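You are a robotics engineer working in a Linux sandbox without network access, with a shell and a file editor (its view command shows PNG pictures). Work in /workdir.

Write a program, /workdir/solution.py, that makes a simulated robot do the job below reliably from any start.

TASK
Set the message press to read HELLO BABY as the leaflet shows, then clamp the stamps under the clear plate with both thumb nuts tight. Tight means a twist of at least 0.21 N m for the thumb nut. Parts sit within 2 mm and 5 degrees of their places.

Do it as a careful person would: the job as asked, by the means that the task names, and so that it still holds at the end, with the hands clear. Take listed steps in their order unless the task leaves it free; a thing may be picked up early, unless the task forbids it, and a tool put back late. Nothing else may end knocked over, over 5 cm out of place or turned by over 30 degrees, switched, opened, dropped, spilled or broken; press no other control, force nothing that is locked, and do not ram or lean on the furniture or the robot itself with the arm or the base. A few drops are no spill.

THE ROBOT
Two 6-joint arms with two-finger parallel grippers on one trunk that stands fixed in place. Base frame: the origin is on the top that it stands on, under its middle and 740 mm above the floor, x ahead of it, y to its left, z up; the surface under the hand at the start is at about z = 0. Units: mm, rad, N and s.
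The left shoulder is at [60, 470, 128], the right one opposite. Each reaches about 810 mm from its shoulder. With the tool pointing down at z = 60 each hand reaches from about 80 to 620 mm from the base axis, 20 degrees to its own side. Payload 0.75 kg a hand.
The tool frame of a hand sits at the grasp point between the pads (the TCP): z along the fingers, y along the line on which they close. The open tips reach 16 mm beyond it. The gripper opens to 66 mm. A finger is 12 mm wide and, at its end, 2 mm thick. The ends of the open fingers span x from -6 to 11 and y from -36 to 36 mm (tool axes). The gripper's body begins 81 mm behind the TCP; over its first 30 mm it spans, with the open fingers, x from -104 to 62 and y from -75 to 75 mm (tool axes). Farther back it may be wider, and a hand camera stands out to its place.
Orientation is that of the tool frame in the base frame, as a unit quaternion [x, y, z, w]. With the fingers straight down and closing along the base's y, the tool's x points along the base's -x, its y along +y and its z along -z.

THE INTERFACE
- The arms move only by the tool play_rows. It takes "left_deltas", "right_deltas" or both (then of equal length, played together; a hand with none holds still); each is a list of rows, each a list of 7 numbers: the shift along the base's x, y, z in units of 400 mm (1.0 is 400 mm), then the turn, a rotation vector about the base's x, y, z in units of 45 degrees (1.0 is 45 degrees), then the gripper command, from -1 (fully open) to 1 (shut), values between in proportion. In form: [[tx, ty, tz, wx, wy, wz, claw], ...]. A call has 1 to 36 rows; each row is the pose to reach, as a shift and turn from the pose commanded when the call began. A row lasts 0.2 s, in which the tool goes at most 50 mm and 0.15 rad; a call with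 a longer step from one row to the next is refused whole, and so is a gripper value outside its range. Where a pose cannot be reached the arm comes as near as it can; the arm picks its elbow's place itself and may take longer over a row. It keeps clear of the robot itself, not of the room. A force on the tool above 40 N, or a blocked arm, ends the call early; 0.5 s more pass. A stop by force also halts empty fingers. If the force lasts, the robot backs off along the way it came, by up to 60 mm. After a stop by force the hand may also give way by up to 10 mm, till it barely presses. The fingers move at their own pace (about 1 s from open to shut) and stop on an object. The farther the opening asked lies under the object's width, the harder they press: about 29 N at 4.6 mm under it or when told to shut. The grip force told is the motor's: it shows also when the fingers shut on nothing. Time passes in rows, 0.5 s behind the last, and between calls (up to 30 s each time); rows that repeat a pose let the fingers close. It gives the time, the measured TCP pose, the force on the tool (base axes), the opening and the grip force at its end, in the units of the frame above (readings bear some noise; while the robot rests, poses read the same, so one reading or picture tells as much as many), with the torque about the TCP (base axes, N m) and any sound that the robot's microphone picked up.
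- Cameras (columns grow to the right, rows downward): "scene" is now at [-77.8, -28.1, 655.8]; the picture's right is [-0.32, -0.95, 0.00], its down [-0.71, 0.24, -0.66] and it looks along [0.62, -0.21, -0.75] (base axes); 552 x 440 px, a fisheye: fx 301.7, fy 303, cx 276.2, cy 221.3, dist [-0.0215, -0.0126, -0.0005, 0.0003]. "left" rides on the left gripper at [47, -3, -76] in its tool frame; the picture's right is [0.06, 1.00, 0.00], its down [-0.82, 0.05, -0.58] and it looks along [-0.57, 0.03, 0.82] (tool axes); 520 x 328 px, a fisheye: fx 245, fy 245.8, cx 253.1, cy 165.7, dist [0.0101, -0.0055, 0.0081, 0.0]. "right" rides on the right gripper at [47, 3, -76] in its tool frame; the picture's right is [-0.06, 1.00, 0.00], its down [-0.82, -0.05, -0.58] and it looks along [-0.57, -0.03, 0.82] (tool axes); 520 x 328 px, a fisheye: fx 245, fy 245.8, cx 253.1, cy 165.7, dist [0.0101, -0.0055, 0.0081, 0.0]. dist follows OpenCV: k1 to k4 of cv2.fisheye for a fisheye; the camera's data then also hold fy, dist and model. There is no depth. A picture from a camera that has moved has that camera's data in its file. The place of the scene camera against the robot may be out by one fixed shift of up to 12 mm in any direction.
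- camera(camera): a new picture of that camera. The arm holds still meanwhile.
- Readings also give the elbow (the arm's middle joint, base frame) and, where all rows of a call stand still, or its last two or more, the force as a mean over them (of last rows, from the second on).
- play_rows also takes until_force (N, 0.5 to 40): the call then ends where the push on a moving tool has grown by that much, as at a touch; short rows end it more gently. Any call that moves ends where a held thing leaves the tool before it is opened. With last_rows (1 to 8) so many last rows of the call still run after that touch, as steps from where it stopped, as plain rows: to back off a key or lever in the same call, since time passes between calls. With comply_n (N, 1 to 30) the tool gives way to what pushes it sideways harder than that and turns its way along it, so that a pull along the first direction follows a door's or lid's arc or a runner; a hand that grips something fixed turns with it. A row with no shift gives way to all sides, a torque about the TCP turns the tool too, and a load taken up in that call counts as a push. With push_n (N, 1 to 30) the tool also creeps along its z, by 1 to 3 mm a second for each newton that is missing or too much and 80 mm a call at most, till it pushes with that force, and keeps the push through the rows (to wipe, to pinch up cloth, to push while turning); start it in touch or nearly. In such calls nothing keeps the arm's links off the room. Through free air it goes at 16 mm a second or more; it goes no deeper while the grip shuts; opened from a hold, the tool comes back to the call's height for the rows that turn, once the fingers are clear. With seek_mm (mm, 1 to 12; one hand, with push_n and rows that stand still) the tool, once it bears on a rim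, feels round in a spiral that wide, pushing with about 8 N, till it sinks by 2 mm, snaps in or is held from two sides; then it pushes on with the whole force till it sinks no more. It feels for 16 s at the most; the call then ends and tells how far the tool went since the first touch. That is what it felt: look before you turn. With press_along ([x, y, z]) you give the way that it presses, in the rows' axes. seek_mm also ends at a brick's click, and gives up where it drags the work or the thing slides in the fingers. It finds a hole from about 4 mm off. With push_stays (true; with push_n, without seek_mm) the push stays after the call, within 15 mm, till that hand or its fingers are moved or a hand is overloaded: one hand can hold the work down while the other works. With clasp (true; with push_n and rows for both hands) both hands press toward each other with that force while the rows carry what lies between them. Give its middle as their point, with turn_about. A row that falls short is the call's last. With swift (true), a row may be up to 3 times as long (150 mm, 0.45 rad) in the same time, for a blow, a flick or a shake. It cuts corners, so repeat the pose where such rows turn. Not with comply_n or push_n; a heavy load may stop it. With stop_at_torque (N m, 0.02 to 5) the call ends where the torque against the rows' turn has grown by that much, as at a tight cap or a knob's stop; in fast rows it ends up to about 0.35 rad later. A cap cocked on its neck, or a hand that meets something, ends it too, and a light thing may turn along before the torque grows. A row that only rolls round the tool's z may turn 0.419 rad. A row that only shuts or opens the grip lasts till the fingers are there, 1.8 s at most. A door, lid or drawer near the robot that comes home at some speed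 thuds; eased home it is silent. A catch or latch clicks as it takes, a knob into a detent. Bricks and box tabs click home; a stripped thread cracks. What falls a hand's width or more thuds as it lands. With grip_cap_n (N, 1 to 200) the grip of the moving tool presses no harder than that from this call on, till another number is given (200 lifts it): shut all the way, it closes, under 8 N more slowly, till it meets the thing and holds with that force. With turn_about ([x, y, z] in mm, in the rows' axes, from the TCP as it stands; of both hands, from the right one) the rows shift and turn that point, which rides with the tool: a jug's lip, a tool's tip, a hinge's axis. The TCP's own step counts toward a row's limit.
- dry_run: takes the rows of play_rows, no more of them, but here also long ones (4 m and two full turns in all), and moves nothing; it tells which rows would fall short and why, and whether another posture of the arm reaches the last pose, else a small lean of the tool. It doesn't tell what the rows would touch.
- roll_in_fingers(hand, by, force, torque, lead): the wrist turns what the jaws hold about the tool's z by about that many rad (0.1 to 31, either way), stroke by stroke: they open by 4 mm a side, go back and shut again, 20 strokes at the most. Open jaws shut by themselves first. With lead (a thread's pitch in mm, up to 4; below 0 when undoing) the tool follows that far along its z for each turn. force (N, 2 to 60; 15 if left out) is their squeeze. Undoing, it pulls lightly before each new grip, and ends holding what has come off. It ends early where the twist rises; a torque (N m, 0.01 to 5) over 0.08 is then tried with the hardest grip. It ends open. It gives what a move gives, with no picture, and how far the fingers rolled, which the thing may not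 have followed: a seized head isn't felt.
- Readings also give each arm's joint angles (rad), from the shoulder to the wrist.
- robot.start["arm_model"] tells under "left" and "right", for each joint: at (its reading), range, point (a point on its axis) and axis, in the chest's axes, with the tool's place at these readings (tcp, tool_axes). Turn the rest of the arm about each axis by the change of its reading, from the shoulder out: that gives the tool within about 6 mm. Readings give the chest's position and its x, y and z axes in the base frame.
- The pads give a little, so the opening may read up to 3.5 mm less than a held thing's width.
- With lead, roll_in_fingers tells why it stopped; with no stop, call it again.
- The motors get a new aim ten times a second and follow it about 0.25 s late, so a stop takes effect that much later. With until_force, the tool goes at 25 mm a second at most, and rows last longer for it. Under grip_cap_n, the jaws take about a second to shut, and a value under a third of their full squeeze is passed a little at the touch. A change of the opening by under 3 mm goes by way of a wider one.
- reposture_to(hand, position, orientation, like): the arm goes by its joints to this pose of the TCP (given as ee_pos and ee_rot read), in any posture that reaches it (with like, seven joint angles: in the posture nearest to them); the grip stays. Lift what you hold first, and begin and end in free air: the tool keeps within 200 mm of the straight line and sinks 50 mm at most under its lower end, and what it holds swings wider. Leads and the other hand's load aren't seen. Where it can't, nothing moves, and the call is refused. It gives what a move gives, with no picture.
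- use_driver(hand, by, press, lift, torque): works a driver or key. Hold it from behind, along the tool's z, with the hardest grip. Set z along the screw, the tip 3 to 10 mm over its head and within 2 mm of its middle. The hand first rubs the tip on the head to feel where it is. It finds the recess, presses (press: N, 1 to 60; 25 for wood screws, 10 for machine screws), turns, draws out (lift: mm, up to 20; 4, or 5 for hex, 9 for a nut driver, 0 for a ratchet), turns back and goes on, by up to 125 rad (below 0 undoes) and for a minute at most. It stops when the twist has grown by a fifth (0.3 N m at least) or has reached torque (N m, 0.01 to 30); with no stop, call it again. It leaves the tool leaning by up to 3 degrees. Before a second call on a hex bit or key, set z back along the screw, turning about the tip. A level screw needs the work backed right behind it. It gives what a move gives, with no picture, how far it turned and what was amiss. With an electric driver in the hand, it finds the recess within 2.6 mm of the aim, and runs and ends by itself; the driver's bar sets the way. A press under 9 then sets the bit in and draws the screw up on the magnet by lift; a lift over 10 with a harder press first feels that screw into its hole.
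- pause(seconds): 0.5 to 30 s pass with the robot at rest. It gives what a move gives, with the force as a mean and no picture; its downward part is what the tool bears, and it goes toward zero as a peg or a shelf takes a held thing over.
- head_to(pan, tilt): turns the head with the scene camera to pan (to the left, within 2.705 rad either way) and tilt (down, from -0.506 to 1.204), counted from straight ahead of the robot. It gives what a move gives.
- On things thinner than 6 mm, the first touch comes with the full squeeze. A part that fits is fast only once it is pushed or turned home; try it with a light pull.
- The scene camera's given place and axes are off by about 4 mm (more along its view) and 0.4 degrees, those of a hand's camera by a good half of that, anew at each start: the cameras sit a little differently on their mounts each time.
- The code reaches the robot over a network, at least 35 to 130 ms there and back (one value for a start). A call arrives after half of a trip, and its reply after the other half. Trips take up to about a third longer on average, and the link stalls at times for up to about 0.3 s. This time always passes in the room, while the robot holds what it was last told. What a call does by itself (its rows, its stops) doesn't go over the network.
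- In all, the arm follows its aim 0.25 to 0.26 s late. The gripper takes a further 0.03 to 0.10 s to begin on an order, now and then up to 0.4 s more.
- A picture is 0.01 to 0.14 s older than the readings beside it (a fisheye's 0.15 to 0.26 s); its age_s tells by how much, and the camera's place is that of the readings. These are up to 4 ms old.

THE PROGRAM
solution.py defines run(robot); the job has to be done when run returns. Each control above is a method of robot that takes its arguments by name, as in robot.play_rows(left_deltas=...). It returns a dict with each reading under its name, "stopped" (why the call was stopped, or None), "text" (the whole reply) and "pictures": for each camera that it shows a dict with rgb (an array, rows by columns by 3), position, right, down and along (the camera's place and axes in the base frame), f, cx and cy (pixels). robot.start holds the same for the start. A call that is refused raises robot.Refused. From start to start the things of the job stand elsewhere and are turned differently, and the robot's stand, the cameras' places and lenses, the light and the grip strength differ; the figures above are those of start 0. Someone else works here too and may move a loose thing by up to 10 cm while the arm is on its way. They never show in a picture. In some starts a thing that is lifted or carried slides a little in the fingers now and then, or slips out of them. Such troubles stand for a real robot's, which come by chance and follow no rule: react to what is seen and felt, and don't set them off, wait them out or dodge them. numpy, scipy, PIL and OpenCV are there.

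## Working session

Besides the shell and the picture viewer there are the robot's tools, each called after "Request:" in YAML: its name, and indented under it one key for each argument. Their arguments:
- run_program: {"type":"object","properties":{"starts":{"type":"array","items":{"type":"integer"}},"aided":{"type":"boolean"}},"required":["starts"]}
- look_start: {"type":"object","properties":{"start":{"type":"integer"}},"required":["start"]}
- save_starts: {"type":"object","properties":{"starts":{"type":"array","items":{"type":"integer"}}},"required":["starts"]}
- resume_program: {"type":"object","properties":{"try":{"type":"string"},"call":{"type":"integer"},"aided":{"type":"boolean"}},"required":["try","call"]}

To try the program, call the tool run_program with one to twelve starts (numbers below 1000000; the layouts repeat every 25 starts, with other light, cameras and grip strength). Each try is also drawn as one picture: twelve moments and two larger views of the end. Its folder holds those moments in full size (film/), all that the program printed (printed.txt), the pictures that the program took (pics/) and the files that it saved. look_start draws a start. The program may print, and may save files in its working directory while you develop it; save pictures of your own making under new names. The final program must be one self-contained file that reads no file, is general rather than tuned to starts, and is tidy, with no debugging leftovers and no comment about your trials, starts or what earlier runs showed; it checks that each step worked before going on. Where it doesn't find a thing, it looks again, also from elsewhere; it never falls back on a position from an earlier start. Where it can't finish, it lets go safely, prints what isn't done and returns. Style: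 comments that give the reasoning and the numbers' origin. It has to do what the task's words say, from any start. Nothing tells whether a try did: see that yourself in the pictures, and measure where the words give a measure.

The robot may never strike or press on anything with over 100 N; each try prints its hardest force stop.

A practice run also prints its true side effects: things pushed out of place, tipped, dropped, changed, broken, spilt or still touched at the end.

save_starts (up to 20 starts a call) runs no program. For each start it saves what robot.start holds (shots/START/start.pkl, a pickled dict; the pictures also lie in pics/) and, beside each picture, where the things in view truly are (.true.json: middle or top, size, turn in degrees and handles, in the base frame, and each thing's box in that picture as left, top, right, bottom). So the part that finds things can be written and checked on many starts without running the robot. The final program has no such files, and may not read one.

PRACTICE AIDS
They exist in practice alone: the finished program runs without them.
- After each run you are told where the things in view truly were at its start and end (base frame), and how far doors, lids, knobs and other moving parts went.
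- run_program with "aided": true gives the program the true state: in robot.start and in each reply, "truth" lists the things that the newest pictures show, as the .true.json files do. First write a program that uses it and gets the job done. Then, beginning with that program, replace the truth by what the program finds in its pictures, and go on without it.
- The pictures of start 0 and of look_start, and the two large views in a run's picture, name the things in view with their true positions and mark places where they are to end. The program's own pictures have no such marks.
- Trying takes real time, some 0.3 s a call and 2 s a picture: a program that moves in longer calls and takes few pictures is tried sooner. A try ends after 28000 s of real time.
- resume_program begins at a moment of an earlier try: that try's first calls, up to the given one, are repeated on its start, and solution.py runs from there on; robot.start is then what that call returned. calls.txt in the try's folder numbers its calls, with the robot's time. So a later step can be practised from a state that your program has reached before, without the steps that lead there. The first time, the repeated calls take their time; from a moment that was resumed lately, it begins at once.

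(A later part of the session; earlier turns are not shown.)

```bash
cd /workdir; cat src/m_job.py
```

```text
# ------------------------------------------------------------------ the job

MESSAGE = "HELLOBABY"       # the leaflet sets it in this order, the far row first, then the plate and the nuts
ON_PLATE = 38.5             # the height of a tight nut's underside
EMPTY = 15.0                # the narrowest thing is 21.5 mm wide
STROKE = 2.9                # the wrist rolls 3.05 rad either way
# The twist has to reach 0.21 N m. The wrist's friction varies by 0.05 N m, so the aim lies well above that;
# weak fingers ride over the nut's lobes first, and then three tries with the lesser value have to do.
TIGHT, ENOUGH = 0.38, 0.27


class Job(Workplace):
    def sight_press(self, arm, view):
        """Where this view shows the press: for the last mm only that counts, not the arm's readings."""
        letters = [(t.placed, t.letter) for t in self.things if t.placed and t.letter]
        hiding = [b for t in self.things if t.placed and not t.letter for b in moved(t.pose, t.opaque)]
        if arm.load is not None:
            hiding += moved(view.pose @ inverse(arm.mount) @ arm.held, arm.load.opaque)
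        guess = inverse(view.pose) @ self.press
        for reaches in ((6, 2, 2), (14, 6, 2, 2)):
            fit = view.fit(press_lines(inverse(guess)[:3, 3], letters), guess, spread(reaches[0] / 2.5, 0.015), reaches,
                           others=moved(inverse(view.pose), hiding))
            note("  press", fit.quality, fit.count, to_twist(inverse(guess) @ fit.pose))  # DEV
            if fit.quality > 0.5:
                return view.pose @ fit.pose
        raise Trouble(f"the {arm.name} hand's camera does not find the press")

    def sight_load(self, arm, view, may_turn=True):
        """Where the load lies in the fingers. Between flat pads it can only slide along them and turn on them."""
        if arm.opening < EMPTY:
            raise Trouble(f"the {arm.load} has slipped out of the fingers")
        tool, turn, fits = view.pose @ inverse(arm.mount), np.kron(np.eye(2), arm.held[:3, :3]), []
        # It stayed, it slid, or it turned too; the freer a fit is, the better it has to do.
        for mm, rad, reaches, handicap in ((1.2, 0.015, (5, 2, 2), 0), (5, 0.015, (14, 6, 2, 2), 0.08),
                                           (5, 0.2, (14, 6, 2, 2), 0.2))[:2 + may_turn]:
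            prior = turn.T @ spread((mm, 0.7, mm), (0.02, rad, 0.02)) @ turn
            p, quality = arm.load.fit(view, tool @ arm.held, prior, reaches)
            fits.append((quality - handicap, quality, inverse(tool) @ p))
        _, quality, held = max(fits, key=lambda fit: fit[0])
        note("  load", fits[0][1], quality, to_twist(inverse(arm.held) @ held), arm.opening, [round(f[1], 2) for f in fits])  # DEV
        if quality > 0.45:
            arm.held = held

    def pick(self, thing, move):
        """Takes the thing up. Gives False if the last look shows that it needs another plan."""
        arm, grasp, letter, p = move.arm, move.grasp, thing.letter, thing.pose
        self.use(arm)
        self.space(arm).travel(raised(p @ grasp.tool, HOVER), move.opening)
        for _ in range(3):
            before, p = p, self.measure(thing, arm.look(), 14)
            if p is None:
                self.lose(thing, thing.pose)
                raise Trouble(f"the {thing} is no longer where it was")
            tool, off = p @ grasp.tool, to_twist(inverse(before @ grasp.tool) @ p @ grasp.tool)
            cost, opening = effort(Space(arm, self.boxes(thing)), thing.pose, grasp)
            if cost == np.inf or thing.letter != letter or np.linalg.norm(off[3:]) > 15 * DEG:
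                return False
            if np.linalg.norm(off[:3]) < 4 and opening == arm.asked:
                break
            arm.go(raised(tool, HOVER), opening=opening)
        if arm.lower(tool) > 3.5:
            raise Trouble(f"the fingers met something above the {thing}")
        arm.grip(0)
        note("gripped", thing, arm.opening, arm.held_up)  # DEV
        if abs(arm.opening + 0.8 - grasp.width) > 2.5:
            raise Trouble(f"the fingers closed to {arm.opening} mm at the {thing}")
        arm.load, arm.held = thing, inverse(grasp.tool)
        arm.go(raised(tool, HOVER))
        self.sight_load(arm, arm.look())
        return True

    def let_go(self, arm):
        """Opens by little, so that the fingers stay clear of the neighbours, and draws straight up."""
        if arm.load is not None:
            arm.load.pose, arm.load = arm.pose_at(arm.reading()) @ arm.held, None
        arm.grip(min(arm.opening + 9, FULL_OPENING) if arm.asked == 0 else arm.asked)
        up = arm.straight(arm.q, raised(arm.pose, 35)) or Space(arm, self.boxes()).aloft(arm.q)
        arm.follow([arm.q] + (up or [arm.q]))

    def put_down(self, arm, p):
        """Feels for the table in steps of 3 mm, about 8 N each, as its height is known only to a few mm."""
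        self.space(arm).travel(raised(p @ inverse(arm.held), 20))
        self.sight_load(arm, arm.look())
        for depth in range(1, 14, 3):
            arm.go(raised(p @ inverse(arm.held), -depth), touching=True)
            note("  down", depth, arm.held_up)  # DEV
            if arm.held_up > 2.5 or arm.bears:
                break
        arm.go(raised(arm.pose, max(arm.held_up - 1.5, 0)), touching=True)
        self.let_go(arm)

    def push(self, arm, seat, tool):
        """Sends the tool there. Gives whether the load has passed the rim of its seat, and how far off it is."""
        arm.go(tool, touching=True)
        view = arm.look()
        # Down here the load's lower edges blend with the deck, and they alone would tell a turn.
        self.sight_load(arm, view, may_turn=False)
        there = inverse(self.sight_press(arm, view)) @ view.pose @ inverse(arm.mount) @ arm.held
        note("insert", to_twist(inverse(seat) @ there), arm.held_up)  # DEV
        return apply(inverse(seat) @ there, arm.load.feet)[:, 2].max() < arm.load.entry - 2.1, (there - seat)[:3, 3]

    def insert(self, arm, seat):
        """Lowers the load into its seat (press frame), which takes it within about 1 mm.

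        The soft arm lands some tenths of a mm off, anew each time, so a miss is lifted and tried again.
        """
        thing, random, offset = arm.load, np.random.default_rng(), np.zeros(3)
        self.space(arm).travel(raised(self.press @ seat @ inverse(arm.held), thing.entry + 13))
        for attempt in range(8):
            view = arm.look()
            self.sight_load(arm, view)
            if apply(seat @ inverse(arm.held), TIPS)[2] < DECK - 1:
                raise Trouble(f"the {thing} lies too deep in the fingers")
            goal = self.sight_press(arm, view) @ pose(offset) @ seat @ inverse(arm.held)
            note("attempt", attempt, apply(seat @ inverse(arm.held), TIPS)[2] - DECK)  # DEV
            # A mm of command beyond the rim presses with 2.5 N. The arm may stop short, hence the further pushes.
            height = thing.entry - 4.2
            for count in range(4):
                inside, miss = self.push(arm, seat, raised(goal, height))
                if inside or count and arm.bears:
                    break
                height -= 2.8 + np.clip(miss[2] - thing.entry, 0, 3)
            # A load let go on the rim would tip, so a second picture has to agree.
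            if inside and self.push(arm, seat, raised(goal, min(height, -0.5)))[0]:
                return
            offset = (0.5 * (offset - miss) + random.normal(0, 0.1 * attempt, 3)) * (1, 1, 0)
            arm.go(raised(goal, thing.entry + 13))
        raise Trouble(f"the {thing} does not go into its place")

    def seated(self, thing, view):
        """Whether the view, if there is one, shows the thing in the place where it has been set."""
        p = None if view is None else thing.seated(view, self.sight_press(self.active, view) @ thing.seat(thing.placed))
        if p is not None:
            thing.pose, thing.measured = p, True
        return p is not None

    def confirm(self, thing, view=None):
        """Checks a placed thing. Unless this view or two of three close looks show it seated, it counts as loose."""
        if self.seated(thing, view):
            return True
        votes = collections.Counter()
        for turn in (0, 120, 240):
            if 2 not in votes.values():
                view = self.look_at(thing.middle[:3, 3], 75, yaws=[turn + d for d in (0, 50, -50)])
                votes[self.seated(thing, view)] += 1
        if votes[True] < 2:
            print(f"the {thing} is not seen in its place")
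            thing.placed, thing.measured, thing.looks, self.lost = None, False, 0, thing.pose
        return votes[True] == 2

    def recover(self):
        """After a mishap: what is still held goes onto a free spot, and the hand draws up."""
        arm = self.active
        if arm is None:
            return
        thing = arm.load
        if thing is not None and thing.placed:
            arm.load = None
        elif thing is not None:
            arm.grip(0)
            if arm.opening < EMPTY:
                arm.load = None
                self.lose(thing, arm.pose)
        if arm.load is not None:
            space, grasp = Space(arm, self.boxes(thing)), Grasp(inverse(arm.held), arm.opening, 0)
            boxes = self.boxes(thing) + robot_boxes(self.arms)
            for stance in stances(thing):
                for _, p in free_spots(thing, boxes, stance, lambda spot: 0.004 * apart(spot, arm.pose)):
                    if effort(space, p, grasp)[0] < 20:
                        return self.put_down(arm, p)
        self.let_go(arm)

    def bring(self, thing, move, at):
        """Carries out a move. Gives whether the thing is now seen in its place."""
        arm = move.arm
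        note("MOVE", thing, thing.pose[:3, 3], move.arm.name, move.cost, move.opening, move.final, move.end[:2, 3])  # DEV
        if not self.pick(thing, move):
            return False
        if not move.final:
            self.put_down(arm, move.end)
            return False
        self.insert(arm, inverse(self.press) @ move.end)
        thing.placed = at
        if isinstance(thing, Nut):
            # The thread takes under the light push, before the fingers let go.
            arm.roll(STROKE, 0.25, touching=True, stop_at_torque=0.3)
        self.let_go(arm)
        return self.confirm(thing, arm.look())

    def advance(self, kind, letter, at):
        """Brings a thing one move nearer to this place of the press. Gives it once it is there."""
        for thing in self.things:
            if thing.placed == at:
                return thing
        seat, things = self.press @ kind.seat(at), self.provide(kind, letter)
        if not things:
            raise Unfinished(f"no {kind.named(letter)} was found")
        for thing in things:
            # It may have dropped into its place, and a nut there must not be pulled at.
            if thing.letter == letter and np.abs(thing.offset(seat, thing.pose) / (4, 4, 3, 0.1, 0.1, 0.1)).max() < 1:
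                thing.placed = at
                if self.confirm(thing):
                    return thing
        move, thing = min(((plan(t, seat, self.arms, self.boxes(t), self.active), t) for t in things),
                          key=lambda found: found[0].cost)
        if move.cost == np.inf:
            self.lose(thing, thing.pose)
            raise Trouble(f"the fingers find no room at the {thing}")
        try:
            return self.bring(thing, move, at) and thing
        except Trouble:
            thing.failed[move.arm.name, id(move.grasp)] += 1
            raise

    def persist(self, step, tries, failure):
        """Repeats a step till it gives a result, with the hand set free after each mishap."""
        for _ in range(tries):
            checkpoint(self)  # DEV
            try:
                if result := step():
                    return result
            except (Trouble, self.robot.Refused) as trouble:
                print(trouble)
                note("TROUBLE", trouble)  # DEV
                with contextlib.suppress(Trouble, self.robot.Refused):
                    self.recover()
        raise Unfinished(failure)

    def set_part(self, kind, letter, at):
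        step = functools.partial(self.advance, kind, letter, at)
        return self.persist(step, 25, f"the {kind.named(letter)} is not in its place")

    def set_message(self):
        stamps = [self.set_part(Stamp, letter, at) for letter, at in zip(MESSAGE, POCKETS)]
        # With the rows along the hand's x, the fingers hide none of them.
        view = self.look_at(apply(self.press, DECK * UP), 90, yaws=yaw_of(self.press) / DEG + np.array([90, 270]))
        return all([self.confirm(stamp, view) for stamp in stamps])

    def wound_back(self, arm, p):
        """Of the eight grasps of a nut at p, the one that leaves the wrist the longest stroke."""
        tools = [p @ grasp.tool for grasp in Nut.grasps if not grasp.drawback]
        reached = [(arm.link.hand * q[5], tool) for tool in tools if (q := arm.joints_for(tool)) is not None]
        if not reached:
            raise Trouble(f"the {arm.name} arm does not reach the nut")
        return min(reached, key=lambda found: found[0])[1]

    def grip_nut(self, arm, nut):
        """Takes the nut on its stud from just above it. Gives how high it still stands over the plate."""
        view = arm.look()
        press, p = self.sight_press(arm, view), self.measure(nut, view, 8)
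        there = None if p is None else inverse(press) @ p
        if there is None or apart(there, flat(*nut.placed)) > 2.5:
            self.confirm(nut)
            raise Trouble("the nut is not seen on its stud")
        tool = self.wound_back(arm, press @ flat(*there[:3, 3], yaw_of(there)))
        arm.lower(tool)
        arm.grip(0)
        note("regrip", there[:3, 3], tilt_of(there) / DEG, yaw_of(there) / DEG % 45, arm.opening, arm.rolled, arm.held_up)  # DEV
        if abs(arm.opening - 26) > 3:
            raise Trouble(f"the fingers closed to {arm.opening} mm at the nut")
        return there[2, 3] - ON_PLATE

    def turn_nut(self, arm, gap):
        """One stroke. Gives the greatest twist that the nut has withstood in it.

        The thread advances 1 mm a turn, and the gap may be overrated by 1.5 mm; from there on the wrist goes in steps.
        Once the nut bears, its twist grows by 0.8 N m a radian.
        """
        gripped, first, most = arm.opening, arm.rolled, 0.0
        if gap > 1.6:
            arm.roll(min(arm.rolled + (gap - 1.5) * math.tau, STROKE), 0.25, touching=True, stop_at_torque=0.3)
            arm.idle.append(arm.twist)
        while arm.rolled < STROKE - 0.05 and most < TIGHT and (most < 0.12 or arm.opening < gripped + 0.9):
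            step = 0.04 if gap == -1 and arm.rolled < first + 0.15 else 0.4 if most < 0.12 and gap > -1 else 0.1
            arm.roll(min(arm.rolled + step, STROKE), 0.1, touching=True)
            twist = arm.twist - np.median(arm.idle)
            note("  twist", arm.rolled, arm.twist, twist, arm.opening)  # DEV
            if twist < 0.1 and most < 0.2:
                arm.idle.append(arm.twist)
            most = max(most, twist)
        return most

    def tighten(self, at):
        """Turns the nut on this stud till it is tight. Gives the twist that it withstands."""
        nut, twists = self.set_part(Nut, None, at), []
        arm = min(self.arms, key=lambda a: apart(nut.pose, pose(a.shoulder)))
        self.use(arm)
        self.space(arm).travel(raised(self.wound_back(arm, self.press @ flat(*at, nut.pose[2, 3])), HOVER), 44)
        for _ in range(16):
            gap = self.grip_nut(arm, nut)
            # Should the stroke be stopped, the next one goes in small steps.
            bore, nut.bears = nut.bears, True
            twists.append(self.turn_nut(arm, -1 if bore else gap))
            nut.bears = twists[-1] > 0.2
            arm.grip(44)
            # A rolling wrist lets the other joints creep, so the readings say nothing about the command here.
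            arm.go(raised(arm.pose, HOVER), touching=True)
            if twists[-1] > TIGHT or sum(twist > ENOUGH for twist in twists) >= 3:
                return max(twists)
            arm.roll(-2.55, 0.4, touching=True)
        raise Trouble("the nut does not get tight")

    def work(self):
        self.persist(self.prepare, 4, "the press could not be made out")
        self.persist(self.take_inventory, 8, "the things on the table could not be made out")
        self.persist(self.set_message, 3, "the message does not read right")
        self.set_part(Plate, None, (0, 0))
        # One nut may ease the other, so each is tried a second time.
        for at in STUDS + STUDS[::-1]:
            twist = self.persist(functools.partial(self.tighten, at), 4, "a nut is not tight")
            print(f"the nut at y = {at[1]} withstands {twist:.2f} N m")

    def leave(self):
        """Lets go of what is still held, and parks the hands."""
        if self.active is not None and self.active.load is not None:
            self.recover()
        self.use(None)
        return True
```

```bash
cd /workdir; cat src/i_find.py; cat src/j_things.py
```

```text
# ------------------------------------------------------------------ things in a hand's picture (poses on the map)

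GRAIN = 0.5         # mm a pixel of a straightened patch


def straightened(view, p, half):
    """The picture's part on the plane z = 0 of p, out to half either way; x runs down the rows."""
    steps = np.arange(-half, half + GRAIN / 2, GRAIN)
    pixels = view.pixels(apply(p, np.stack(np.meshgrid(steps, steps, [0.0], indexing="ij"), axis=-1)[:, :, 0]))
    return view.sample(view.rgb, pixels), view.shows(pixels)


def inked(view, p, half):
    """Ink is a narrow line that is darker, above all in green, than what lies on both sides of it."""
    rgb, shown = straightened(view, p, half)
    red, green, blue = np.moveaxis(np.log(rgb + 8), -1, 0)
    dark = cv2.morphologyEx(green, cv2.MORPH_BLACKHAT, np.ones((9, 9), np.uint8))
    pink = cv2.GaussianBlur(red + blue - 2 * green, (0, 0), 1.5)
    pink -= np.median(pink[shown]) if shown.any() else 0
    return np.clip(dark, 0, 0.7) * np.clip(pink / 0.15 + 0.2, 0, 1) * shown


@functools.cache
def letter_patch(letter, degrees):
    patch = np.zeros((8 * 49, 8 * 49), np.uint8)
    for stroke in strokes(letter):
        points = (stroke @ rot((0, 0, degrees * DEG)).T)[:, 1::-1] / GRAIN * 8 + 195.5
        cv2.polylines(patch, [points.round().astype(np.int32)], False, 255, 27)
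    return cv2.GaussianBlur(cv2.resize(patch, (49, 49), interpolation=cv2.INTER_AREA).astype(np.float32), (0, 0), 1)


def best_letter(view, face, reach, turns):
    """(likeness, letter, pose of the face) of the letter that is most like the ink within reach of face."""
    ink, best = inked(view, face, 12 + reach), (0.0, None, face)
    # A faint noise floor keeps blank patches from matching by chance.
    ink = (ink + 0.02 * (np.indices(ink.shape).sum(axis=0) % 2)).astype(np.float32)
    steps = np.arange(-reach, reach + GRAIN / 2, GRAIN)
    for letter, degrees in itertools.product(LETTERS, turns):
        scores = cv2.matchTemplate(ink, letter_patch(letter, degrees), cv2.TM_CCOEFF_NORMED)
        row, col = np.unravel_index(scores.argmax(), scores.shape)
        if scores[row, col] > best[0]:
            best = (float(scores[row, col]), letter, face @ flat(steps[row], steps[col], 0, degrees * DEG))
    return best


def fit_stamp(view, guess, letter, prior, reaches=(6, 2, 2)):
    """Fits a stamp, with the prior's axes in the middle of its head. Gives its pose and the fit's quality."""
    middle = HEAD[0]
    samples = placed(inverse(middle), stamp_lines(letter, tilt_of(guess) > 0.6))
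    fit = view.fit(samples, inverse(view.pose) @ guess @ middle, prior, reaches, moved(inverse(middle), [HEAD, FOOT]))
    return view.pose @ fit.pose @ inverse(middle), fit.quality


def fit_askew(view, guess, letter, tight, loose):
    """Fits a stamp with a tight prior on its lean, and with a loose one, which has to do clearly better.

    Seen from straight above, the faint lower edges fold onto the strong upper ones; that proves nothing.
    """
    plain, askew = fit_stamp(view, guess, letter, tight), fit_stamp(view, guess, letter, loose, (8, 4, 2, 2))
    leans = np.linalg.norm(rotvec(inverse(plain[0]) @ askew[0])) > 6 * DEG
    return askew if leans and askew[1] > plain[1] + 0.06 and face_shown(view, askew[0]) < math.cos(14 * DEG) else plain


def face_shown(view, p):
    """The cosine of the angle under which the camera sees a stamp's face."""
    return float(unit(view.pose[:3, 3] - apply(p, (0, 0, FACE))) @ p[:3, 2])


def read_face(view, p):
    """(likeness, letter, pose) from the face of a stamp whose head has been fitted either way round."""
    likeness, letter, face = best_letter(view, p @ pose((0, 0, FACE)), 1.5, (0, 180))
    return likeness, letter, p if face[:3, 0] @ p[:3, 0] > 0 else p @ flat(0, 0, 0, math.pi)


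def find_upright(view, place, reach):
    """(pose, letter) of a stamp that shows its letter within reach of place, or None."""
    likeness, letter, face = best_letter(view, flat(*place[:2], place[2] + FACE), reach, range(0, 360, 8))
    if likeness < 0.5:
        return None
    p = face @ pose((0, 0, -FACE))
    for _ in range(2):
        # It may stand askew on the edge of something.
        p, quality = fit_askew(view, p, letter, *(spread((3, 3, 4), (lean, lean, 0.1)) for lean in (0.015, 0.2)))
        before = letter
        likeness, letter, p = read_face(view, p)
        note("  upright", before, letter, likeness, quality, tilt_of(p) / DEG)  # DEV
        if letter == before and likeness > 0.7 and quality > 0.45:
            return p, letter
    return None


def pink_middle(view, place, reach, least):
    """The middle of the patch nearest to place that is pinker than its surroundings by least, or None."""
    half = reach + 30
    rgb, shown = straightened(view, pose(place), half)
    red, green, blue = np.moveaxis(np.log(cv2.GaussianBlur(rgb, (0, 0), 2) + 8), -1, 0)
    pink = red + blue - 2 * green
    if not shown.any():
        return None
    pink = np.clip(pink - np.median(pink[shown & (pink > np.percentile(pink[shown], 40))]), 0, 2 * least) * shown
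    pink = cv2.GaussianBlur(pink, (0, 0), 7 / GRAIN)
    offsets = np.moveaxis(np.indices(pink.shape), 0, -1) * GRAIN - half
    peaks = offsets[(pink == ndimage.maximum_filter(pink, 21)) & (pink > 0.6 * least)]
    peaks = [peak for peak in peaks if np.hypot(*peak) < reach]
    return place + (*min(peaks, key=np.linalg.norm), 0) if peaks else None


def resting(p, body, floor):
    """The pose, raised or lowered till the body's lowest corner is on the floor."""
    return raised(p, floor - corners(moved(p, body))[:, 2].min())


def find_tipped(view, place, reach, known):
    """(pose, letter or None) of a stamp that lies on a side or on its face near place, or None.

    From some sides several poses fit about as well, so the known one is given a head start.
    """
    def fitted(p, reaches):
        return fit_stamp(view, p, None, spread(4, np.where(np.abs(p[2, :3]) > 0.5, 0.12, 0.015)), reaches)

    middle = pink_middle(view, place + 18 * UP, reach, 0.04)
    if middle is None:
        return None
    tips = ((90, 0, 0), 360), ((0, 90, 0), 360), ((180, 0, 0), 180)
    guesses = [flat(*middle[:2], 0, yaw * DEG) @ pose(axes=rot(np.array(tip) * DEG)) @ pose((0, 0, -12))
               for tip, yaws in tips for yaw in range(0, yaws, 15)]
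    found = sorted((fitted(resting(p, [HEAD, FOOT], place[2]), (7, 2)) for p in guesses), key=lambda item: -item[1])
    starts = [(p, 0.0) for p, _ in found[:8]]
    if tilt_of(known) > 45 * DEG:
        starts.append((fitted(known, (7, 2))[0], 0.15))
    ranked = []
    for start, lead in starts:
        p, quality = fitted(start, (2, 2))
        likeness, letter, turned = read_face(view, p) if face_shown(view, p) > 0.25 else (0.4, None, p)
        # A face in view has to show a letter.
        ranked.append((quality + lead + 0.4 * (likeness - 0.4), turned, letter if likeness > 0.7 else None))
    ranked.sort(key=lambda item: -item[0])
    note("  tipped", [(round(s, 2), l, np.round(p[:3, 2], 1).tolist()) for s, p, l in ranked[:4]])  # DEV
    return ranked[0][1:] if ranked[0][0] > 0.45 else None


def fit_round(view, guess, model, prior, reaches=(6, 2, 2), start=None):
    """Fits a nut or the plate, whose outlines depend on where the camera is. Gives the pose and the quality."""
    guess, start = (None if p is None else inverse(view.pose) @ p for p in (guess, start))
    fit = view.fit(model(inverse(guess if start is None else start)[:3, 3]), guess, prior, reaches, start=start)
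    return view.pose @ fit.pose, fit.quality


def find_nut(view, place, reach):
    middle = pink_middle(view, place + 12 * UP, reach, 0.3)
    if middle is None:
        return None
    prior = spread(3, (0.015, 0.015, 0.15))
    p, quality = max((fit_round(view, flat(*middle[:2], place[2], yaw * DEG), nut_lines, prior, (8, 4, 2, 2))
                      for yaw in (0, 15, 30)), key=lambda found: found[1])
    note("  nut", quality)  # DEV
    return p if quality > 0.55 else None


def fit_fallen_plate(view, guess, prior, reaches):
    """Over a teal tray the sheet's tint is lost, and the knob stands out by its shade alone."""
    def model(p, eye):
        samples = plate_lines(eye)
        knob = samples[:, 6] == TEAL
        beside = apply(p, samples[:, :3] * np.where(knob[:, None], (1.3, 1.3, 1), (1.1, 1.04, 1)))
        over = tints(view.sample(view.rgb, view.pixels(beside)), view.ground)[1] > 0.12
        samples[over & knob, 6] = STEP
        return samples[knob | ~over]

    rough, _ = fit_round(view, guess, functools.partial(model, guess), prior, reaches)
    return fit_round(view, guess, functools.partial(model, rough), prior, (2, 2), start=rough)


def find_plate(view, guess):
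    """The dark outline is tried on the table only; over the press it would settle on the deck's edges."""
    models = [plate_lines, functools.partial(plate_lines, dark=True)] if guess[2, 3] < 10 else [plate_lines]
    prior = spread((7, 7, 4), (0.015, 0.015, 0.05))
    p, quality = max((fit_round(view, guess, model, prior, (18, 8, 4, 2, 2)) for model in models),
                     key=lambda found: found[1])
    note("  plate", quality)  # DEV
    if quality > 0.6:
        return p
    p, quality = fit_fallen_plate(view, guess, spread(4, 0.04), (12, 6, 2, 2))
    note("  plate as fallen", quality)  # DEV
    return p if quality > 0.55 else None


def find_knobs(view, place, reach):
    """Pixels of the round teal patches near place that are about as wide as the plate's knob, the clearest first."""
    rgb, shown = straightened(view, pose(place), reach)
    teal = ndimage.minimum_filter(tints(rgb, view.ground)[1] * shown, 30)
    grey = cv2.GaussianBlur(rgb.mean(axis=2), (0, 0), 1.5).astype(np.uint8)
    circles = cv2.HoughCircles(grey, cv2.HOUGH_GRADIENT, 1, 20, param1=14, param2=10, minRadius=22, maxRadius=33)
    return [view.pixels(place + (row * GRAIN - reach, col * GRAIN - reach, 0))
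            for col, row, _ in ([] if circles is None else circles[0]) if teal[int(row), int(col)] > 0.08]


def find_fallen_plate(view, near):
    """The plate where it does not look dark: across a tray or the press, or with a long edge propped up on one."""
    knobs = find_knobs(view, np.r_[near[:2, 3], 45], 130)[:2]
    guesses = [flat(*view.on_level(knob, top), yaw * DEG) @ pose(axes=rot((0, lean * DEG, 0))) @ pose(-KNOB_RIM * UP)
               for knob in knobs for top, lean in ((36, 0), (61, 0), (46, 22), (46, -22)) for yaw in range(0, 180, 15)]
    p, quality = max((fit_fallen_plate(view, guess, spread((2, 2, 7), 0.08), (12, 6, 2, 2)) for guess in guesses),
                     key=lambda found: found[1], default=(None, 0))
    note("  fallen plate", quality, len(guesses))  # DEV
    return p if quality > 0.55 else None


# ------------------------------------------------------------------ the loose things and their grasps

# The tool's pose in the thing's frame, the width gripped, and what it adds to the cost of setting the thing home.
Grasp = collections.namedtuple("Grasp", "tool width drawback")
PITCHES = (0, 12, -12, 25, -25, 38, -38)


def tips_at(height, yaw, pitch, depth=0.0, aside=0.0):
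    """The tool that closes level on a point of a thing's axis, with its tips so far beyond and beside it."""
    leaning = hand_down(yaw * DEG) @ pose(axes=rot((0, pitch * DEG, 0)))
    return pose((0, 0, height)) @ leaning @ pose((aside, 0, depth) - TIPS)


class Thing:
    """A loose thing. Till a hand's camera has measured it, only its place is known, to about 10 mm.

    body: its boxes. turns: its symmetries. height: of its seat on the press. entry: how far above that it bears on
    a rim when it misses. feet: where it would bear. placed: the place on the press where it has been set, or None.
    """

    letter, doubted, feet, turns = None, False, [(0, 0, 0)], (0, 180)

    def __init__(self, p, strength=1.0):
        self.pose, self.strength = p, strength
        self.measured, self.placed, self.looks, self.failed = False, None, 0, collections.Counter()

    def __str__(self):
        return self.named(self.letter)

    @classmethod
    def named(cls, letter):
        return f"{cls.__name__.lower()} {letter or ''}".strip()

    @classmethod
    def seat(cls, at):
        return flat(*at, cls.height)

    @property
    def middle(self):
        return self.pose @ self.body[0][0]

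    @property
    def lying(self):
        return tilt_of(self.pose) > 45 * DEG

    @property
    def opaque(self):
        return self.body

    def boxes(self):
        if self.measured:
            return moved(self.pose, self.body)
        return [box(self.pose, (-19, -19, 0), (19, 19, 28))] if self.strength > SURE else []

    def outline(self):
        """Points all over the body, 12 mm apart at the most, so that no other thing fits between them."""
        return np.vstack([apply(middle, list(itertools.product(*(np.linspace(-h, h, 2 + int(h / 6)) for h in half))))
                          for middle, half in self.body])

    def offset(self, seat, p):
        return min((to_twist(inverse(seat) @ other) for other in self.alike(p)), key=lambda off: abs(off[5]))

    def alike(self, p):
        return [p @ flat(0, 0, 0, turn * DEG) for turn in self.turns]

    def nearest(self, p):
        """Of the poses that look like p, the one nearest to the pose known so far."""
        return max(self.alike(p), key=lambda other: np.sum(other[:3, :3] * self.pose[:3, :3]))

    def seated(self, view, seat):
        """The pose at which the view shows the thing in its seat, to the task's 2 mm and 5 degrees, or None."""
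        self.pose = self.nearest(seat)
        p = self.find(view, seat[:3, 3], 8)
        off = np.full(6, np.inf) if p is None else self.offset(seat, p)
        note("seated?", self, off)  # DEV
        return p if np.abs(off[:3]).max() < 2 and np.linalg.norm(off[3:]) < 5 * DEG else None


class Stamp(Thing):
    body, height, entry = [HEAD, FOOT], SEAT, 5.1
    # Seated, the upper 11 mm of the head stand above the deck, and the rows leave room only across the long side.
    # A lying stamp is taken 3 mm higher, to pass over the 12 mm high tray that it may lie against.
    grasps = [Grasp(tips_at(13.5, yaw, side + pitch, -1 - abs(pitch) / 30 - 3 * bool(side % 180 and abs(pitch) < 30)),
                    25.7 if yaw % 180 else 21.5, 0 if yaw % 180 and not side and abs(pitch) < 30 else np.inf)
              for yaw in range(0, 360, 90) for side in range(0, 360, 90) for pitch in PITCHES]

    @property
    def turns(self):
        return (0, 180) if self.letter in (None, "H", "O") else (0,)

    def find(self, view, place, reach):
        p, letter = find_upright(view, place, reach) or find_tipped(view, place, reach, self.pose) or (None, None)
        if p is None:
            return None
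        if self.doubted and tilt_of(p) > 45 * DEG:
            letter = None
        known, self.letter = self.letter, letter
        p, self.letter = self.nearest(p), letter or known
        return p

    def fit(self, view, guess, prior, reaches):
        return fit_stamp(view, guess, self.letter, prior, reaches)

    def seated(self, view, seat):
        """A pocket leaves 0.7 mm and 2 degrees of play. A stamp on its rim is higher, and so seems to stand aside."""
        p, quality = self.fit(view, seat, spread((0.6, 0.6, 0.3), (0.01, 0.01, 0.025)), (4, 2, 2))
        likeness, letter, p = read_face(view, p)
        off = self.offset(seat, p)
        note("seated?", self, letter, likeness, quality, off)  # DEV
        reads = letter == self.letter and likeness > 0.85 and quality > 0.55
        return p if reads and math.hypot(*off[:2]) < 0.9 and abs(off[5]) < 2 * DEG else None


class Nut(Thing):
    # A nut sinks 4.4 mm onto its stud before the thread takes.
    body, height, entry, turns, bears = column(np.eye(4), 14, 0, 15), 45.4, 4.4, range(0, 360, 45), False
    # Each pad takes two lobes, 11 mm apart; it is that wide only from 2 mm behind its tip on.
    grasps = [Grasp(tips_at(10, yaw + 22.5, pitch, 6 - abs(pitch) / 12, 0.5), 26.4, np.inf if pitch else 0)
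              for yaw in range(0, 360, 45) for pitch in PITCHES]

    def offset(self, seat, p):
        """On its stud, a nut may be turned anyhow, and lower by any way."""
        off = super().offset(seat, p)
        return np.r_[off[:2], max(off[2], 0), off[3:5], 0]

    def find(self, view, place, reach):
        p = find_nut(view, place, reach)
        return None if p is None else self.nearest(p)

    def fit(self, view, guess, prior, reaches):
        return fit_round(view, guess, nut_lines, prior, reaches)


class Plate(Thing):
    body, opaque, height, entry, feet = [KNOB, SHEET], [KNOB], 33.5, 15.5, [(*at, 0) for at in STUDS]
    # Fingers that close along the plate keep it from tipping on one stud, and the camera sees both its ends.
    grasps = [Grasp(tips_at(28, yaw, pitch, 5), 27.4, 1.5 * abs(math.sin(yaw * DEG)))
              for yaw in range(0, 360, 30) for pitch in PITCHES]

    def boxes(self):
        return moved(self.pose, self.body)

    def find(self, view, place, reach):
        return find_plate(view, self.pose)

    def fit(self, view, guess, prior, reaches):
        return fit_round(view, guess, plate_lines, prior, reaches)
```

```bash
cd /workdir; cat src/k_plan.py; cat src/f_survey.py; cat devrun.py; cat x_main.py x_drop.py; cat z_head.txt z_run.py
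```

```text
# ------------------------------------------------------------------ choosing the arm, the grasp and a place to regrasp

HOVER = 27.0        # from this far above a grasp the camera sees the thing between the fingers
RELAY_COST = 3.0    # putting down and regrasping: worse than a lean of 12 degrees, better than one of 25
SPOTS = [flat(x, y) for x in range(60, 481, 20) for y in range(-420, 421, 20)]

# One carry, to the thing's seat (final) or to a place on the table.
Move = collections.namedtuple("Move", "cost arm grasp opening end final")


def lean_cost(tool):
    """The hand's body meets the table at a lean of 57 degrees toward its camera, or of 41 away from it."""
    lean = math.acos(np.clip(-tool[2, 2], -1, 1)) / DEG
    return 0.5 * (lean / 12) ** 2 if lean < (56 if tool[2, 0] < 0 else 42) else np.inf


def effort(space, p, grasp):
    """(cost, opening of the fingers) to take or leave a thing at p with this grasp."""
    tool, best = p @ grasp.tool, (np.inf, None)
    q = space.arm.joints_for(tool, 0.1) if lean_cost(tool) < np.inf else None
    above = None if q is None else space.arm.joints_for(raised(tool, HOVER), 0.07)
    if above is None:
        return best
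    cost = lean_cost(tool) + 0.05 * abs(q[5]) + 4 * max(0, 0.6 + space.arm.link.crank - above[2])
    for play, drawback in ((15, 0), (10, 0.6), (7, 2)):
        room, body = space.gaps(q, grasp.width + play)
        if room > 1.5 and body > 5:
            best = min(best, (cost + drawback + max(0, 4.5 - room) + 0.1 * max(0, 30 - body), grasp.width + play))
        if room > 4.5:
            break
    return best


def cheapest(p, options, bound):
    """(cost, option) of the best of the options (cost so far, space, grasp), sorted by cost, at p."""
    best = (bound, None)
    for option in options:
        cost, space, grasp = option[:3]
        if cost + lean_cost(p @ grasp.tool) < best[0]:
            best = min(best, (cost + effort(space, p, grasp)[0], option), key=lambda found: found[0])
    return best


def stances(thing):
    """The ways in which a thing can rest on the table, upright first."""
    tips = ((90, 0, 0), (-90, 0, 0), (0, 90, 0), (0, -90, 0), (180, 0, 0)) if isinstance(thing, Stamp) else ()
    tipped = [pose(axes=rot(np.array(tip) * DEG)) @ inverse(HEAD[0]) for tip in tips]
    return [np.eye(4)] + [resting(p, thing.body, 0) for p in tipped]


def free_spots(thing, boxes, stance, detour):
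    """(cost, pose) of places on the table with room round the thing, the cheapest first."""
    outline = apply(stance, thing.outline())
    inner = np.abs(outline[:, :2]).max(axis=0).min()
    ranked = [(detour(spot) + 0.04 * max(0, 40 - room), spot) for spot in SPOTS
              if (room := clearance(apply(spot, [(0, 0, 5), (0, 0, 25)]), boxes) - inner) > 14]
    for cost, spot in sorted(ranked, key=lambda item: item[0]):
        for yaw in range(0, 360, 30):
            p = spot @ flat(0, 0, 0, yaw * DEG)
            if clearance(apply(p, outline), boxes) > 12:
                yield cost, p @ stance


def regrasp(thing, seat, stance, starts, ends, boxes, best):
    """A move that is cheaper than best, if there is one, to a spot where one of the ends can take the thing on."""
    least = [min((cost + lean_cost(stance @ grasp.tool) for cost, _, grasp, *_ in options), default=np.inf)
             for options in (starts, ends)]
    for cost, p in free_spots(thing, boxes, stance, lambda spot: 0.002 * (apart(spot, thing.pose) + apart(spot, seat))):
        cost += RELAY_COST
        if cost + least[0] + min(least[1], 40) >= best.cost - 0.3:
            break
        # Where none can, the thing is at least brought nearer.
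        cost += cheapest(p, ends, min(40 + 0.05 * apart(p, seat), best.cost - cost - least[0]))[0]
        first, option = cheapest(p, starts, best.cost - cost - 0.01)
        if option is not None:
            best = Move(cost + first, option[1].arm, option[2], option[3], p, False)
    return best


def plan(thing, seat, arms, boxes, active):
    """The first move of the cheapest way to bring a thing to its seat; its cost is infinite if there is none."""
    starts, ends, flips, best = [], [], [], Move(np.inf, *[None] * 5)
    for space, grasp in itertools.product([Space(arm, boxes) for arm in arms], thing.grasps):
        start, opening = effort(space, thing.pose, grasp)
        start += 0.5 * (space.arm is not active) + 12 * thing.failed[space.arm.name, id(grasp)]
        end, goal = min(((grasp.drawback + effort(space, p, grasp)[0], p) for p in thing.alike(seat)
                         if grasp.drawback < np.inf), key=lambda found: found[0], default=(np.inf, None))
        starts.append((start, space, grasp, opening))
        ends.append((end, space, grasp))
        flips.append((lean_cost(grasp.tool), space, grasp))
        if start + end < best.cost:
            best = Move(start + end, space.arm, grasp, opening, goal, True)
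    starts, ends, flips = (sorted((option for option in options if option[0] < np.inf), key=lambda option: option[0])
                           for options in (starts, ends, flips))
    boxes = boxes + robot_boxes(arms)
    best = regrasp(thing, seat, np.eye(4), starts, ends, boxes, best) if ends else best
    if best.cost == np.inf and thing.lying:
        # A stamp that cannot be stood up from where it lies is first laid on a side in the open.
        for side in stances(thing)[1:]:
            best = regrasp(thing, seat, side, starts, flips, boxes, best)
    return best


# ------------------------------------------------------------------ the table, from the scene camera

CELL = 2.0                                  # mm a cell of the map; the picture resolves about as much
MAP = np.stack(np.meshgrid(np.arange(-200, 760, CELL), np.arange(-660, 660, CELL), indexing="ij"), axis=-1)
SURE = 0.035                                # a patch this pink is most likely a stamp; fainter ones are mostly glare


def tints(rgb, table):
    """Lightness, teal, pink and blue against the table's colour, as log ratios: free of light and colour cast."""
    red, green, blue = np.moveaxis(np.log((rgb + 8) / (table + 8)), -1, 0)
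    return (red + green + blue) / 3, green - red, red + blue - 2 * green, blue - red


def matches(layer, parts, yaw):
    """The layer's weighted means over groups of rectangles (x0, x1, y0, y1), laid at each cell with this yaw."""
    reach = max(math.hypot(max(map(abs, r[:2])), max(map(abs, r[2:]))) for _, group in parts for r in group)
    steps = np.arange(-int(reach / CELL) - 1, int(reach / CELL) + 2) * CELL
    x, y = np.moveaxis(np.stack(np.meshgrid(steps, steps, indexing="ij"), axis=-1) @ rot((0, 0, yaw))[:2, :2], -1, 0)
    kernel = np.zeros(x.shape, np.float32)
    for weight, group in parts:
        inside = np.any([(x > x0) & (x < x1) & (y > y0) & (y < y1) for x0, x1, y0, y1 in group], axis=0)
        kernel += weight * inside / inside.sum()
    return cv2.filter2D(layer.astype(np.float32), -1, kernel, borderType=cv2.BORDER_CONSTANT)


def best_match(layer, parts, yaws, bonus=0.0):
    """The best score of a pattern, and its pose."""
    best = (-np.inf, None)
    for yaw in np.asarray(yaws) * DEG:
        scores = matches(layer, parts, yaw) + bonus
        cell = np.unravel_index(scores.argmax(), scores.shape)
        best = max(best, (scores[cell], flat(*MAP[cell], 0, yaw)), key=lambda found: found[0])
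    return best


def mirrored(*rectangles):
    return [(*sorted((a * x0, a * x1)), *sorted((b * y0, b * y1)))
            for x0, x1, y0, y1 in rectangles for a in (1, -1) for b in (1, -1)]


class Survey:
    """What one picture shows, read off maps of the table from straight above."""

    def __init__(self, view):
        self.view = view
        middle = (np.abs(MAP[..., 0] - 230) < 300) & (np.abs(MAP[..., 1]) < 450)
        pixels = self.pixels(0)
        self.table = np.median(view.sample(view.rgb, pixels)[middle & view.shows(pixels)], axis=0)

    def pixels(self, height):
        return self.view.pixels(np.dstack([MAP, np.full(MAP.shape[:2], float(height))]))

    def maps(self, height):
        pixels = self.pixels(height)
        shown = self.view.shows(pixels)
        return [layer * shown for layer in tints(self.view.sample(self.view.rgb, pixels), self.table)]

    def teal(self, height):
        light, teal, _, _ = self.maps(height)
        return np.clip((teal - 0.08) / 0.1, 0, 1) * (light > -0.7)

    def cover(self, boxes):
        """From here on, what these boxes hide in the picture is left out."""
        mask = np.zeros(self.view.grey.shape, np.uint8)
        shares = np.array(list(itertools.product((-1, 1), np.linspace(-1, 1, 5), np.linspace(-1, 1, 5))))
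        for middle, half in boxes:
            outline = self.view.pixels(apply(middle, shares * half))
            cv2.fillConvexPoly(mask, cv2.convexHull(outline.round().astype(np.int32)), 1)
        self.view.covered = self.view.covered | (mask > 0)

    def press(self):
        """The press, by the four teal brackets round its grey deck."""
        parts = ((1, mirrored((44, 55, 76, 112), (24, 55, 100, 112))),
                 (-1, mirrored((0, 41, 0, 97), (0, 60, 0, 70), (0, 18, 0, 118))))
        score, p = best_match(self.teal(20), parts, range(-45, 46, 3))
        if score < 0.25:
            return None
        guess = inverse(self.view.pose) @ p
        fit = self.view.fit(press_lines(inverse(guess)[:3, 3]), guess, spread((3, 3, 8), (1e-4, 1e-4, 0.03)), (2, 2, 2))
        return self.view.pose @ fit.pose

    def trays(self):
        """The trays are the large teal patches: 104 x 148 mm, less their pockets."""
        count, labels, stats, _ = cv2.connectedComponentsWithStats((self.teal(12) > 0.5).astype(np.uint8))
        found = []
        for label in range(1, count):
            if 7000 < stats[label, cv2.CC_STAT_AREA] * CELL ** 2 < 30000:
                middle, size, angle = cv2.minAreaRect(MAP[labels == label].astype(np.float32))
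                found.append(box(flat(*middle, 0, angle * DEG), (-size[0] / 2, -size[1] / 2, 0),
                                 (size[0] / 2, size[1] / 2, 12)))
        return found

    def leaflet(self):
        """The leaflet's lower edge: a step to lighter and bluer paper, 420 mm long, with print behind it."""
        light, _, _, blue = self.maps(0)
        # Dark places, as the parked hands, are no paper.
        usable = ndimage.minimum_filter(self.view.shows(self.pixels(0)) & (light > -0.8), 7, mode="constant")
        step = sum(np.clip((np.roll(layer, -3, axis=0) - np.roll(layer, 3, axis=0)) / 0.05, -1, 1) / 2
                   for layer in (light, blue))
        grain = np.clip(np.abs(light - cv2.GaussianBlur(light, (0, 0), 3)) / 0.04 - 0.3, 0, 1)
        printed = matches(grain * usable, ((1, [(30, 110, -170, 170)]), (-1, [(-40, -15, -170, 170)])), 0)
        parts = ((1, [(-4, 4, -210, 210)]), (-0.5, [(-4, 4, -294, -214), (-4, 4, 214, 294)]))
        score, p = best_match(step * usable, parts, np.arange(-30, 30.1, 1.5), np.minimum(printed, 0.4))
        return p if score > 0.95 else None

    def plate(self):
        """On the table the plate looks dark, with a teal knob in its middle."""
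        dark = np.clip((-self.maps(2)[0] - 0.2) / 0.3, 0, 1)
        knob = matches(self.teal(28), ((1, [(-9, 9, -9, 9)]),), 0)
        parts = ((1, mirrored((0, 38, 30, 98))), (-1, mirrored((42, 54, 0, 110), (0, 54, 102, 114))))
        score, p = best_match(dark, parts, range(0, 180, 4), 0.5 * knob)
        return p if score > 0.9 else None

    def small_things(self):
        """(strength, kind, pose) of each pink patch: a nut is vivid, a stamp faint but for its letter."""
        light, _, pink, _ = self.maps(17)
        pink = cv2.GaussianBlur(pink * (light > -0.9), (0, 0), 0.8)
        vivid = cv2.GaussianBlur(np.clip(pink, 0, 0.6), (0, 0), 3)
        faint = np.clip(pink, 0, 0.2)
        # Whatever is wider than 60 mm is light or floor, not a thing.
        faint -= cv2.morphologyEx(cv2.GaussianBlur(faint, (0, 0), 2), cv2.MORPH_OPEN, np.ones((30, 30), np.uint8))
        faint = cv2.GaussianBlur(faint, (0, 0), 3.5)
        found = []
        for kind, layer, least, width in (("nut", vivid, 0.33, 26), ("stamp", faint, 0.02, 22)):
            peaks = (layer == ndimage.maximum_filter(layer, 9)) & (layer > least)
            for strength, place in sorted(zip(layer[peaks], map(tuple, MAP[peaks])), reverse=True):
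                if all(apart(flat(*place), p) > width for _, _, p in found):
                    found.append((float(strength), kind, flat(*place)))
        return found
"""dev: logging wrappers; the lines marked DEV in src are dropped from the final file"""
import os; os.environ['OMP_NUM_THREADS']=os.environ['OPENBLAS_NUM_THREADS']='1'
import sys,pickle,traceback,time,numpy as np
np.set_printoptions(linewidth=220,suppress=True,precision=2)
class Log:
    def __init__(s,robot): s._r=robot; s.start=robot.start; s.Refused=robot.Refused; s.log=[('start',{},robot.start)]; s.views=[]; s.t=0
    def __getattr__(s,n):
        f=getattr(s._r,n)
        def g(**k):
            r=f(**k); s.log.append((n,k,r)); s.t=r.get('t',s.t); return r
        return g
def install(G,robot):
    R=Log(robot);out=open('notes.txt','w')
    def note(*a):
        a=[x*[1,1,1,1e3,1e3,1e3] if isinstance(x,np.ndarray) and x.shape==(6,) and np.abs(x[3:]).max()<1.6 else round(float(x),2) if isinstance(x,(float,np.floating)) else x for x in a]
        print('[c%d v%d t%d]'%(len(R.log)-1,len(R.views)-1,R.t),*a,file=out,flush=True)
    G['note']=note
    look=G['Arm'].look
    def look2(s):
        v=look(s);R.views.append(dict(call=len(R.log)-1,arm=s.name,pose=v.pose,mount=s.mount,opening=s.opening,q=s.q,base=s.base,errors=s.errors));return v
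    G['Arm'].look=look2
    def save(job=None):
        pickle.dump(R.log,open('log.pkl','wb'));pickle.dump(dict(views=R.views,press=getattr(job,'press',None),fixed=getattr(job,'fixed',None),**getattr(R,'extra_',{}) if 'extra_' in R.__dict__ else {}),open('views.pkl','wb'))
    return R,note,save

# checkpoints: the Job's state at a call, for resume_program (/workdir/resume.txt: "RUN call")
def _dump(job):
    def arm(a): return {k:v for k,v in a.__dict__.items() if k not in('robot','link','load')}|dict(load=job.things.index(a.load) if a.load in job.things else None)
    import collections
    d={k:v for k,v in job.__dict__.items() if k not in('robot','arms','things','active','prepare','take_inventory')}
    for k,v in d.items():
        if isinstance(v,list) and any(x is t for x in v for t in job.things): d[k]=('things',[job.things.index(x) for x in v])
    return dict(job=d,arms=[arm(a)|dict(reply={k:v for k,v in a.reply.items() if k!='pictures'}) for a in job.arms],things=[(type(t).__name__,dict(t.__dict__)|dict(failed=collections.Counter())) for t in job.things],active=None if job.active is None else job.arms.index(job.active))
def checkpointer(G,R):
    C={}
    def checkpoint(job):
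        C[len(R.log)-1+R.first]=pickle.loads(pickle.dumps(_dump(job)));pickle.dump(dict(C=C,start=R.origin),open('check.pkl','wb'));G['note']('checkpoint',len(R.log)-1+R.first)
    G['checkpoint']=checkpoint
def load(G,R,run,call):
    D=pickle.load(open(f'/workdir/runs/{run}/check.pkl','rb'));d=D['C'][call];R.start=D['start'];R.origin=D['start'];R.first=call
    job=G['Job'](R);job.things=[]
    for n,st in d['things']:
        t=G[n].__new__(G[n]);t.__dict__.update(st);job.things.append(t)
    job.__dict__.update({k:[job.things[i] for i in v[1]] if isinstance(v,tuple) and v[0]=='things' else v for k,v in d['job'].items()})
    for a,st in zip(job.arms,d['arms']):
        a.__dict__.update(st);a.load=None if a.load is None else job.things[a.load]
    job.active=None if d['active'] is None else job.arms[d['active']]
    return job
def restore(G,R):
    R.first=0;R.origin=R.start;checkpointer(G,R)
    if R.start.get('t',0)==0 and 'arm_model' in R.start and len(R.start.get('pictures',{}))==3: return None
    run,call=open('/workdir/resume.txt').read().split();job=load(G,R,run,int(call));R.log[0]=('start',{},R.origin);return job


def run(robot):
    R,_,save=devrun.install(globals(),robot);job=None
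    try:
        job=devrun.restore(globals(),R)
        if job is None: job=Job(R)
        else: job.prepare=job.take_inventory=lambda:True
        try:
            job.work();print("DONE")
        except Unfinished as reason:
            print("not done:",reason)
        job.leave()
    finally: save(job)


def run(robot):
    """dev: opens the fingers in the middle of some carries, to practise the recovery"""
    R,_,save=devrun.install(globals(),robot);job=None
    rng=np.random.default_rng();state=dict(n=0)
    travel=Space.travel
    def travel2(self,p,opening=None):
        arm=self.arm;t=arm.load
        chance={'Stamp':0.0,'Plate':0.6,'Nut':0.0}.get(type(t).__name__,0)
        if t is not None and state['n']<(4 if isinstance(t,Plate) else 2) and rng.random()<chance:
            goal=arm.joints_for(p,0.02)
            if goal is not None:
                state['n']+=1
                leg=self.route(goal,arm.opening)[0];k=max(1,int(len(leg)*rng.uniform(0.1,1.05)))
                arm.follow([arm.q]+leg[:k]);w=arm.opening
                arm.grip(w+12);arm.grip(w+12);
                note("DROPPED",t,arm.pose[:3,3],arm.reply.get('sound'));print("(dropped",t,np.round(arm.pose[:3,3]),")")
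                arm.grip(0);arm.lose_track()
                raise Trouble("the arm was stopped: the held thing left")
        return travel(self,p,opening)
    Space.travel=travel2
    try:
        job=devrun.restore(globals(),R)
        if job is None: job=Job(R)
        else: job.prepare=job.take_inventory=lambda:True;state['n']=9
        try:
            job.work();print("DONE")
        except Unfinished as reason:
            print("not done:",reason)
        job.leave()
    finally: save(job)
"""Sets the message press to HELLO BABY and clamps the stamps with the clear plate and both thumb nuts.

The scene camera gives a rough map of the table. Each arm then learns its own errors from pictures of the press,
and every grasp and every insertion is aimed by fitting outline models to a fresh picture of the hand's camera.
"""


def run(robot):
    job = Job(robot)
    try:
        job.work()
        print("The press reads HELLO BABY, and both nuts are tight.")
    except Exception as reason:
        print(f"Not done: {reason}. The steps after that one are not done either.")
    with contextlib.suppress(Unfinished):
        job.persist(job.leave, 3, "the hand is not parked")
```

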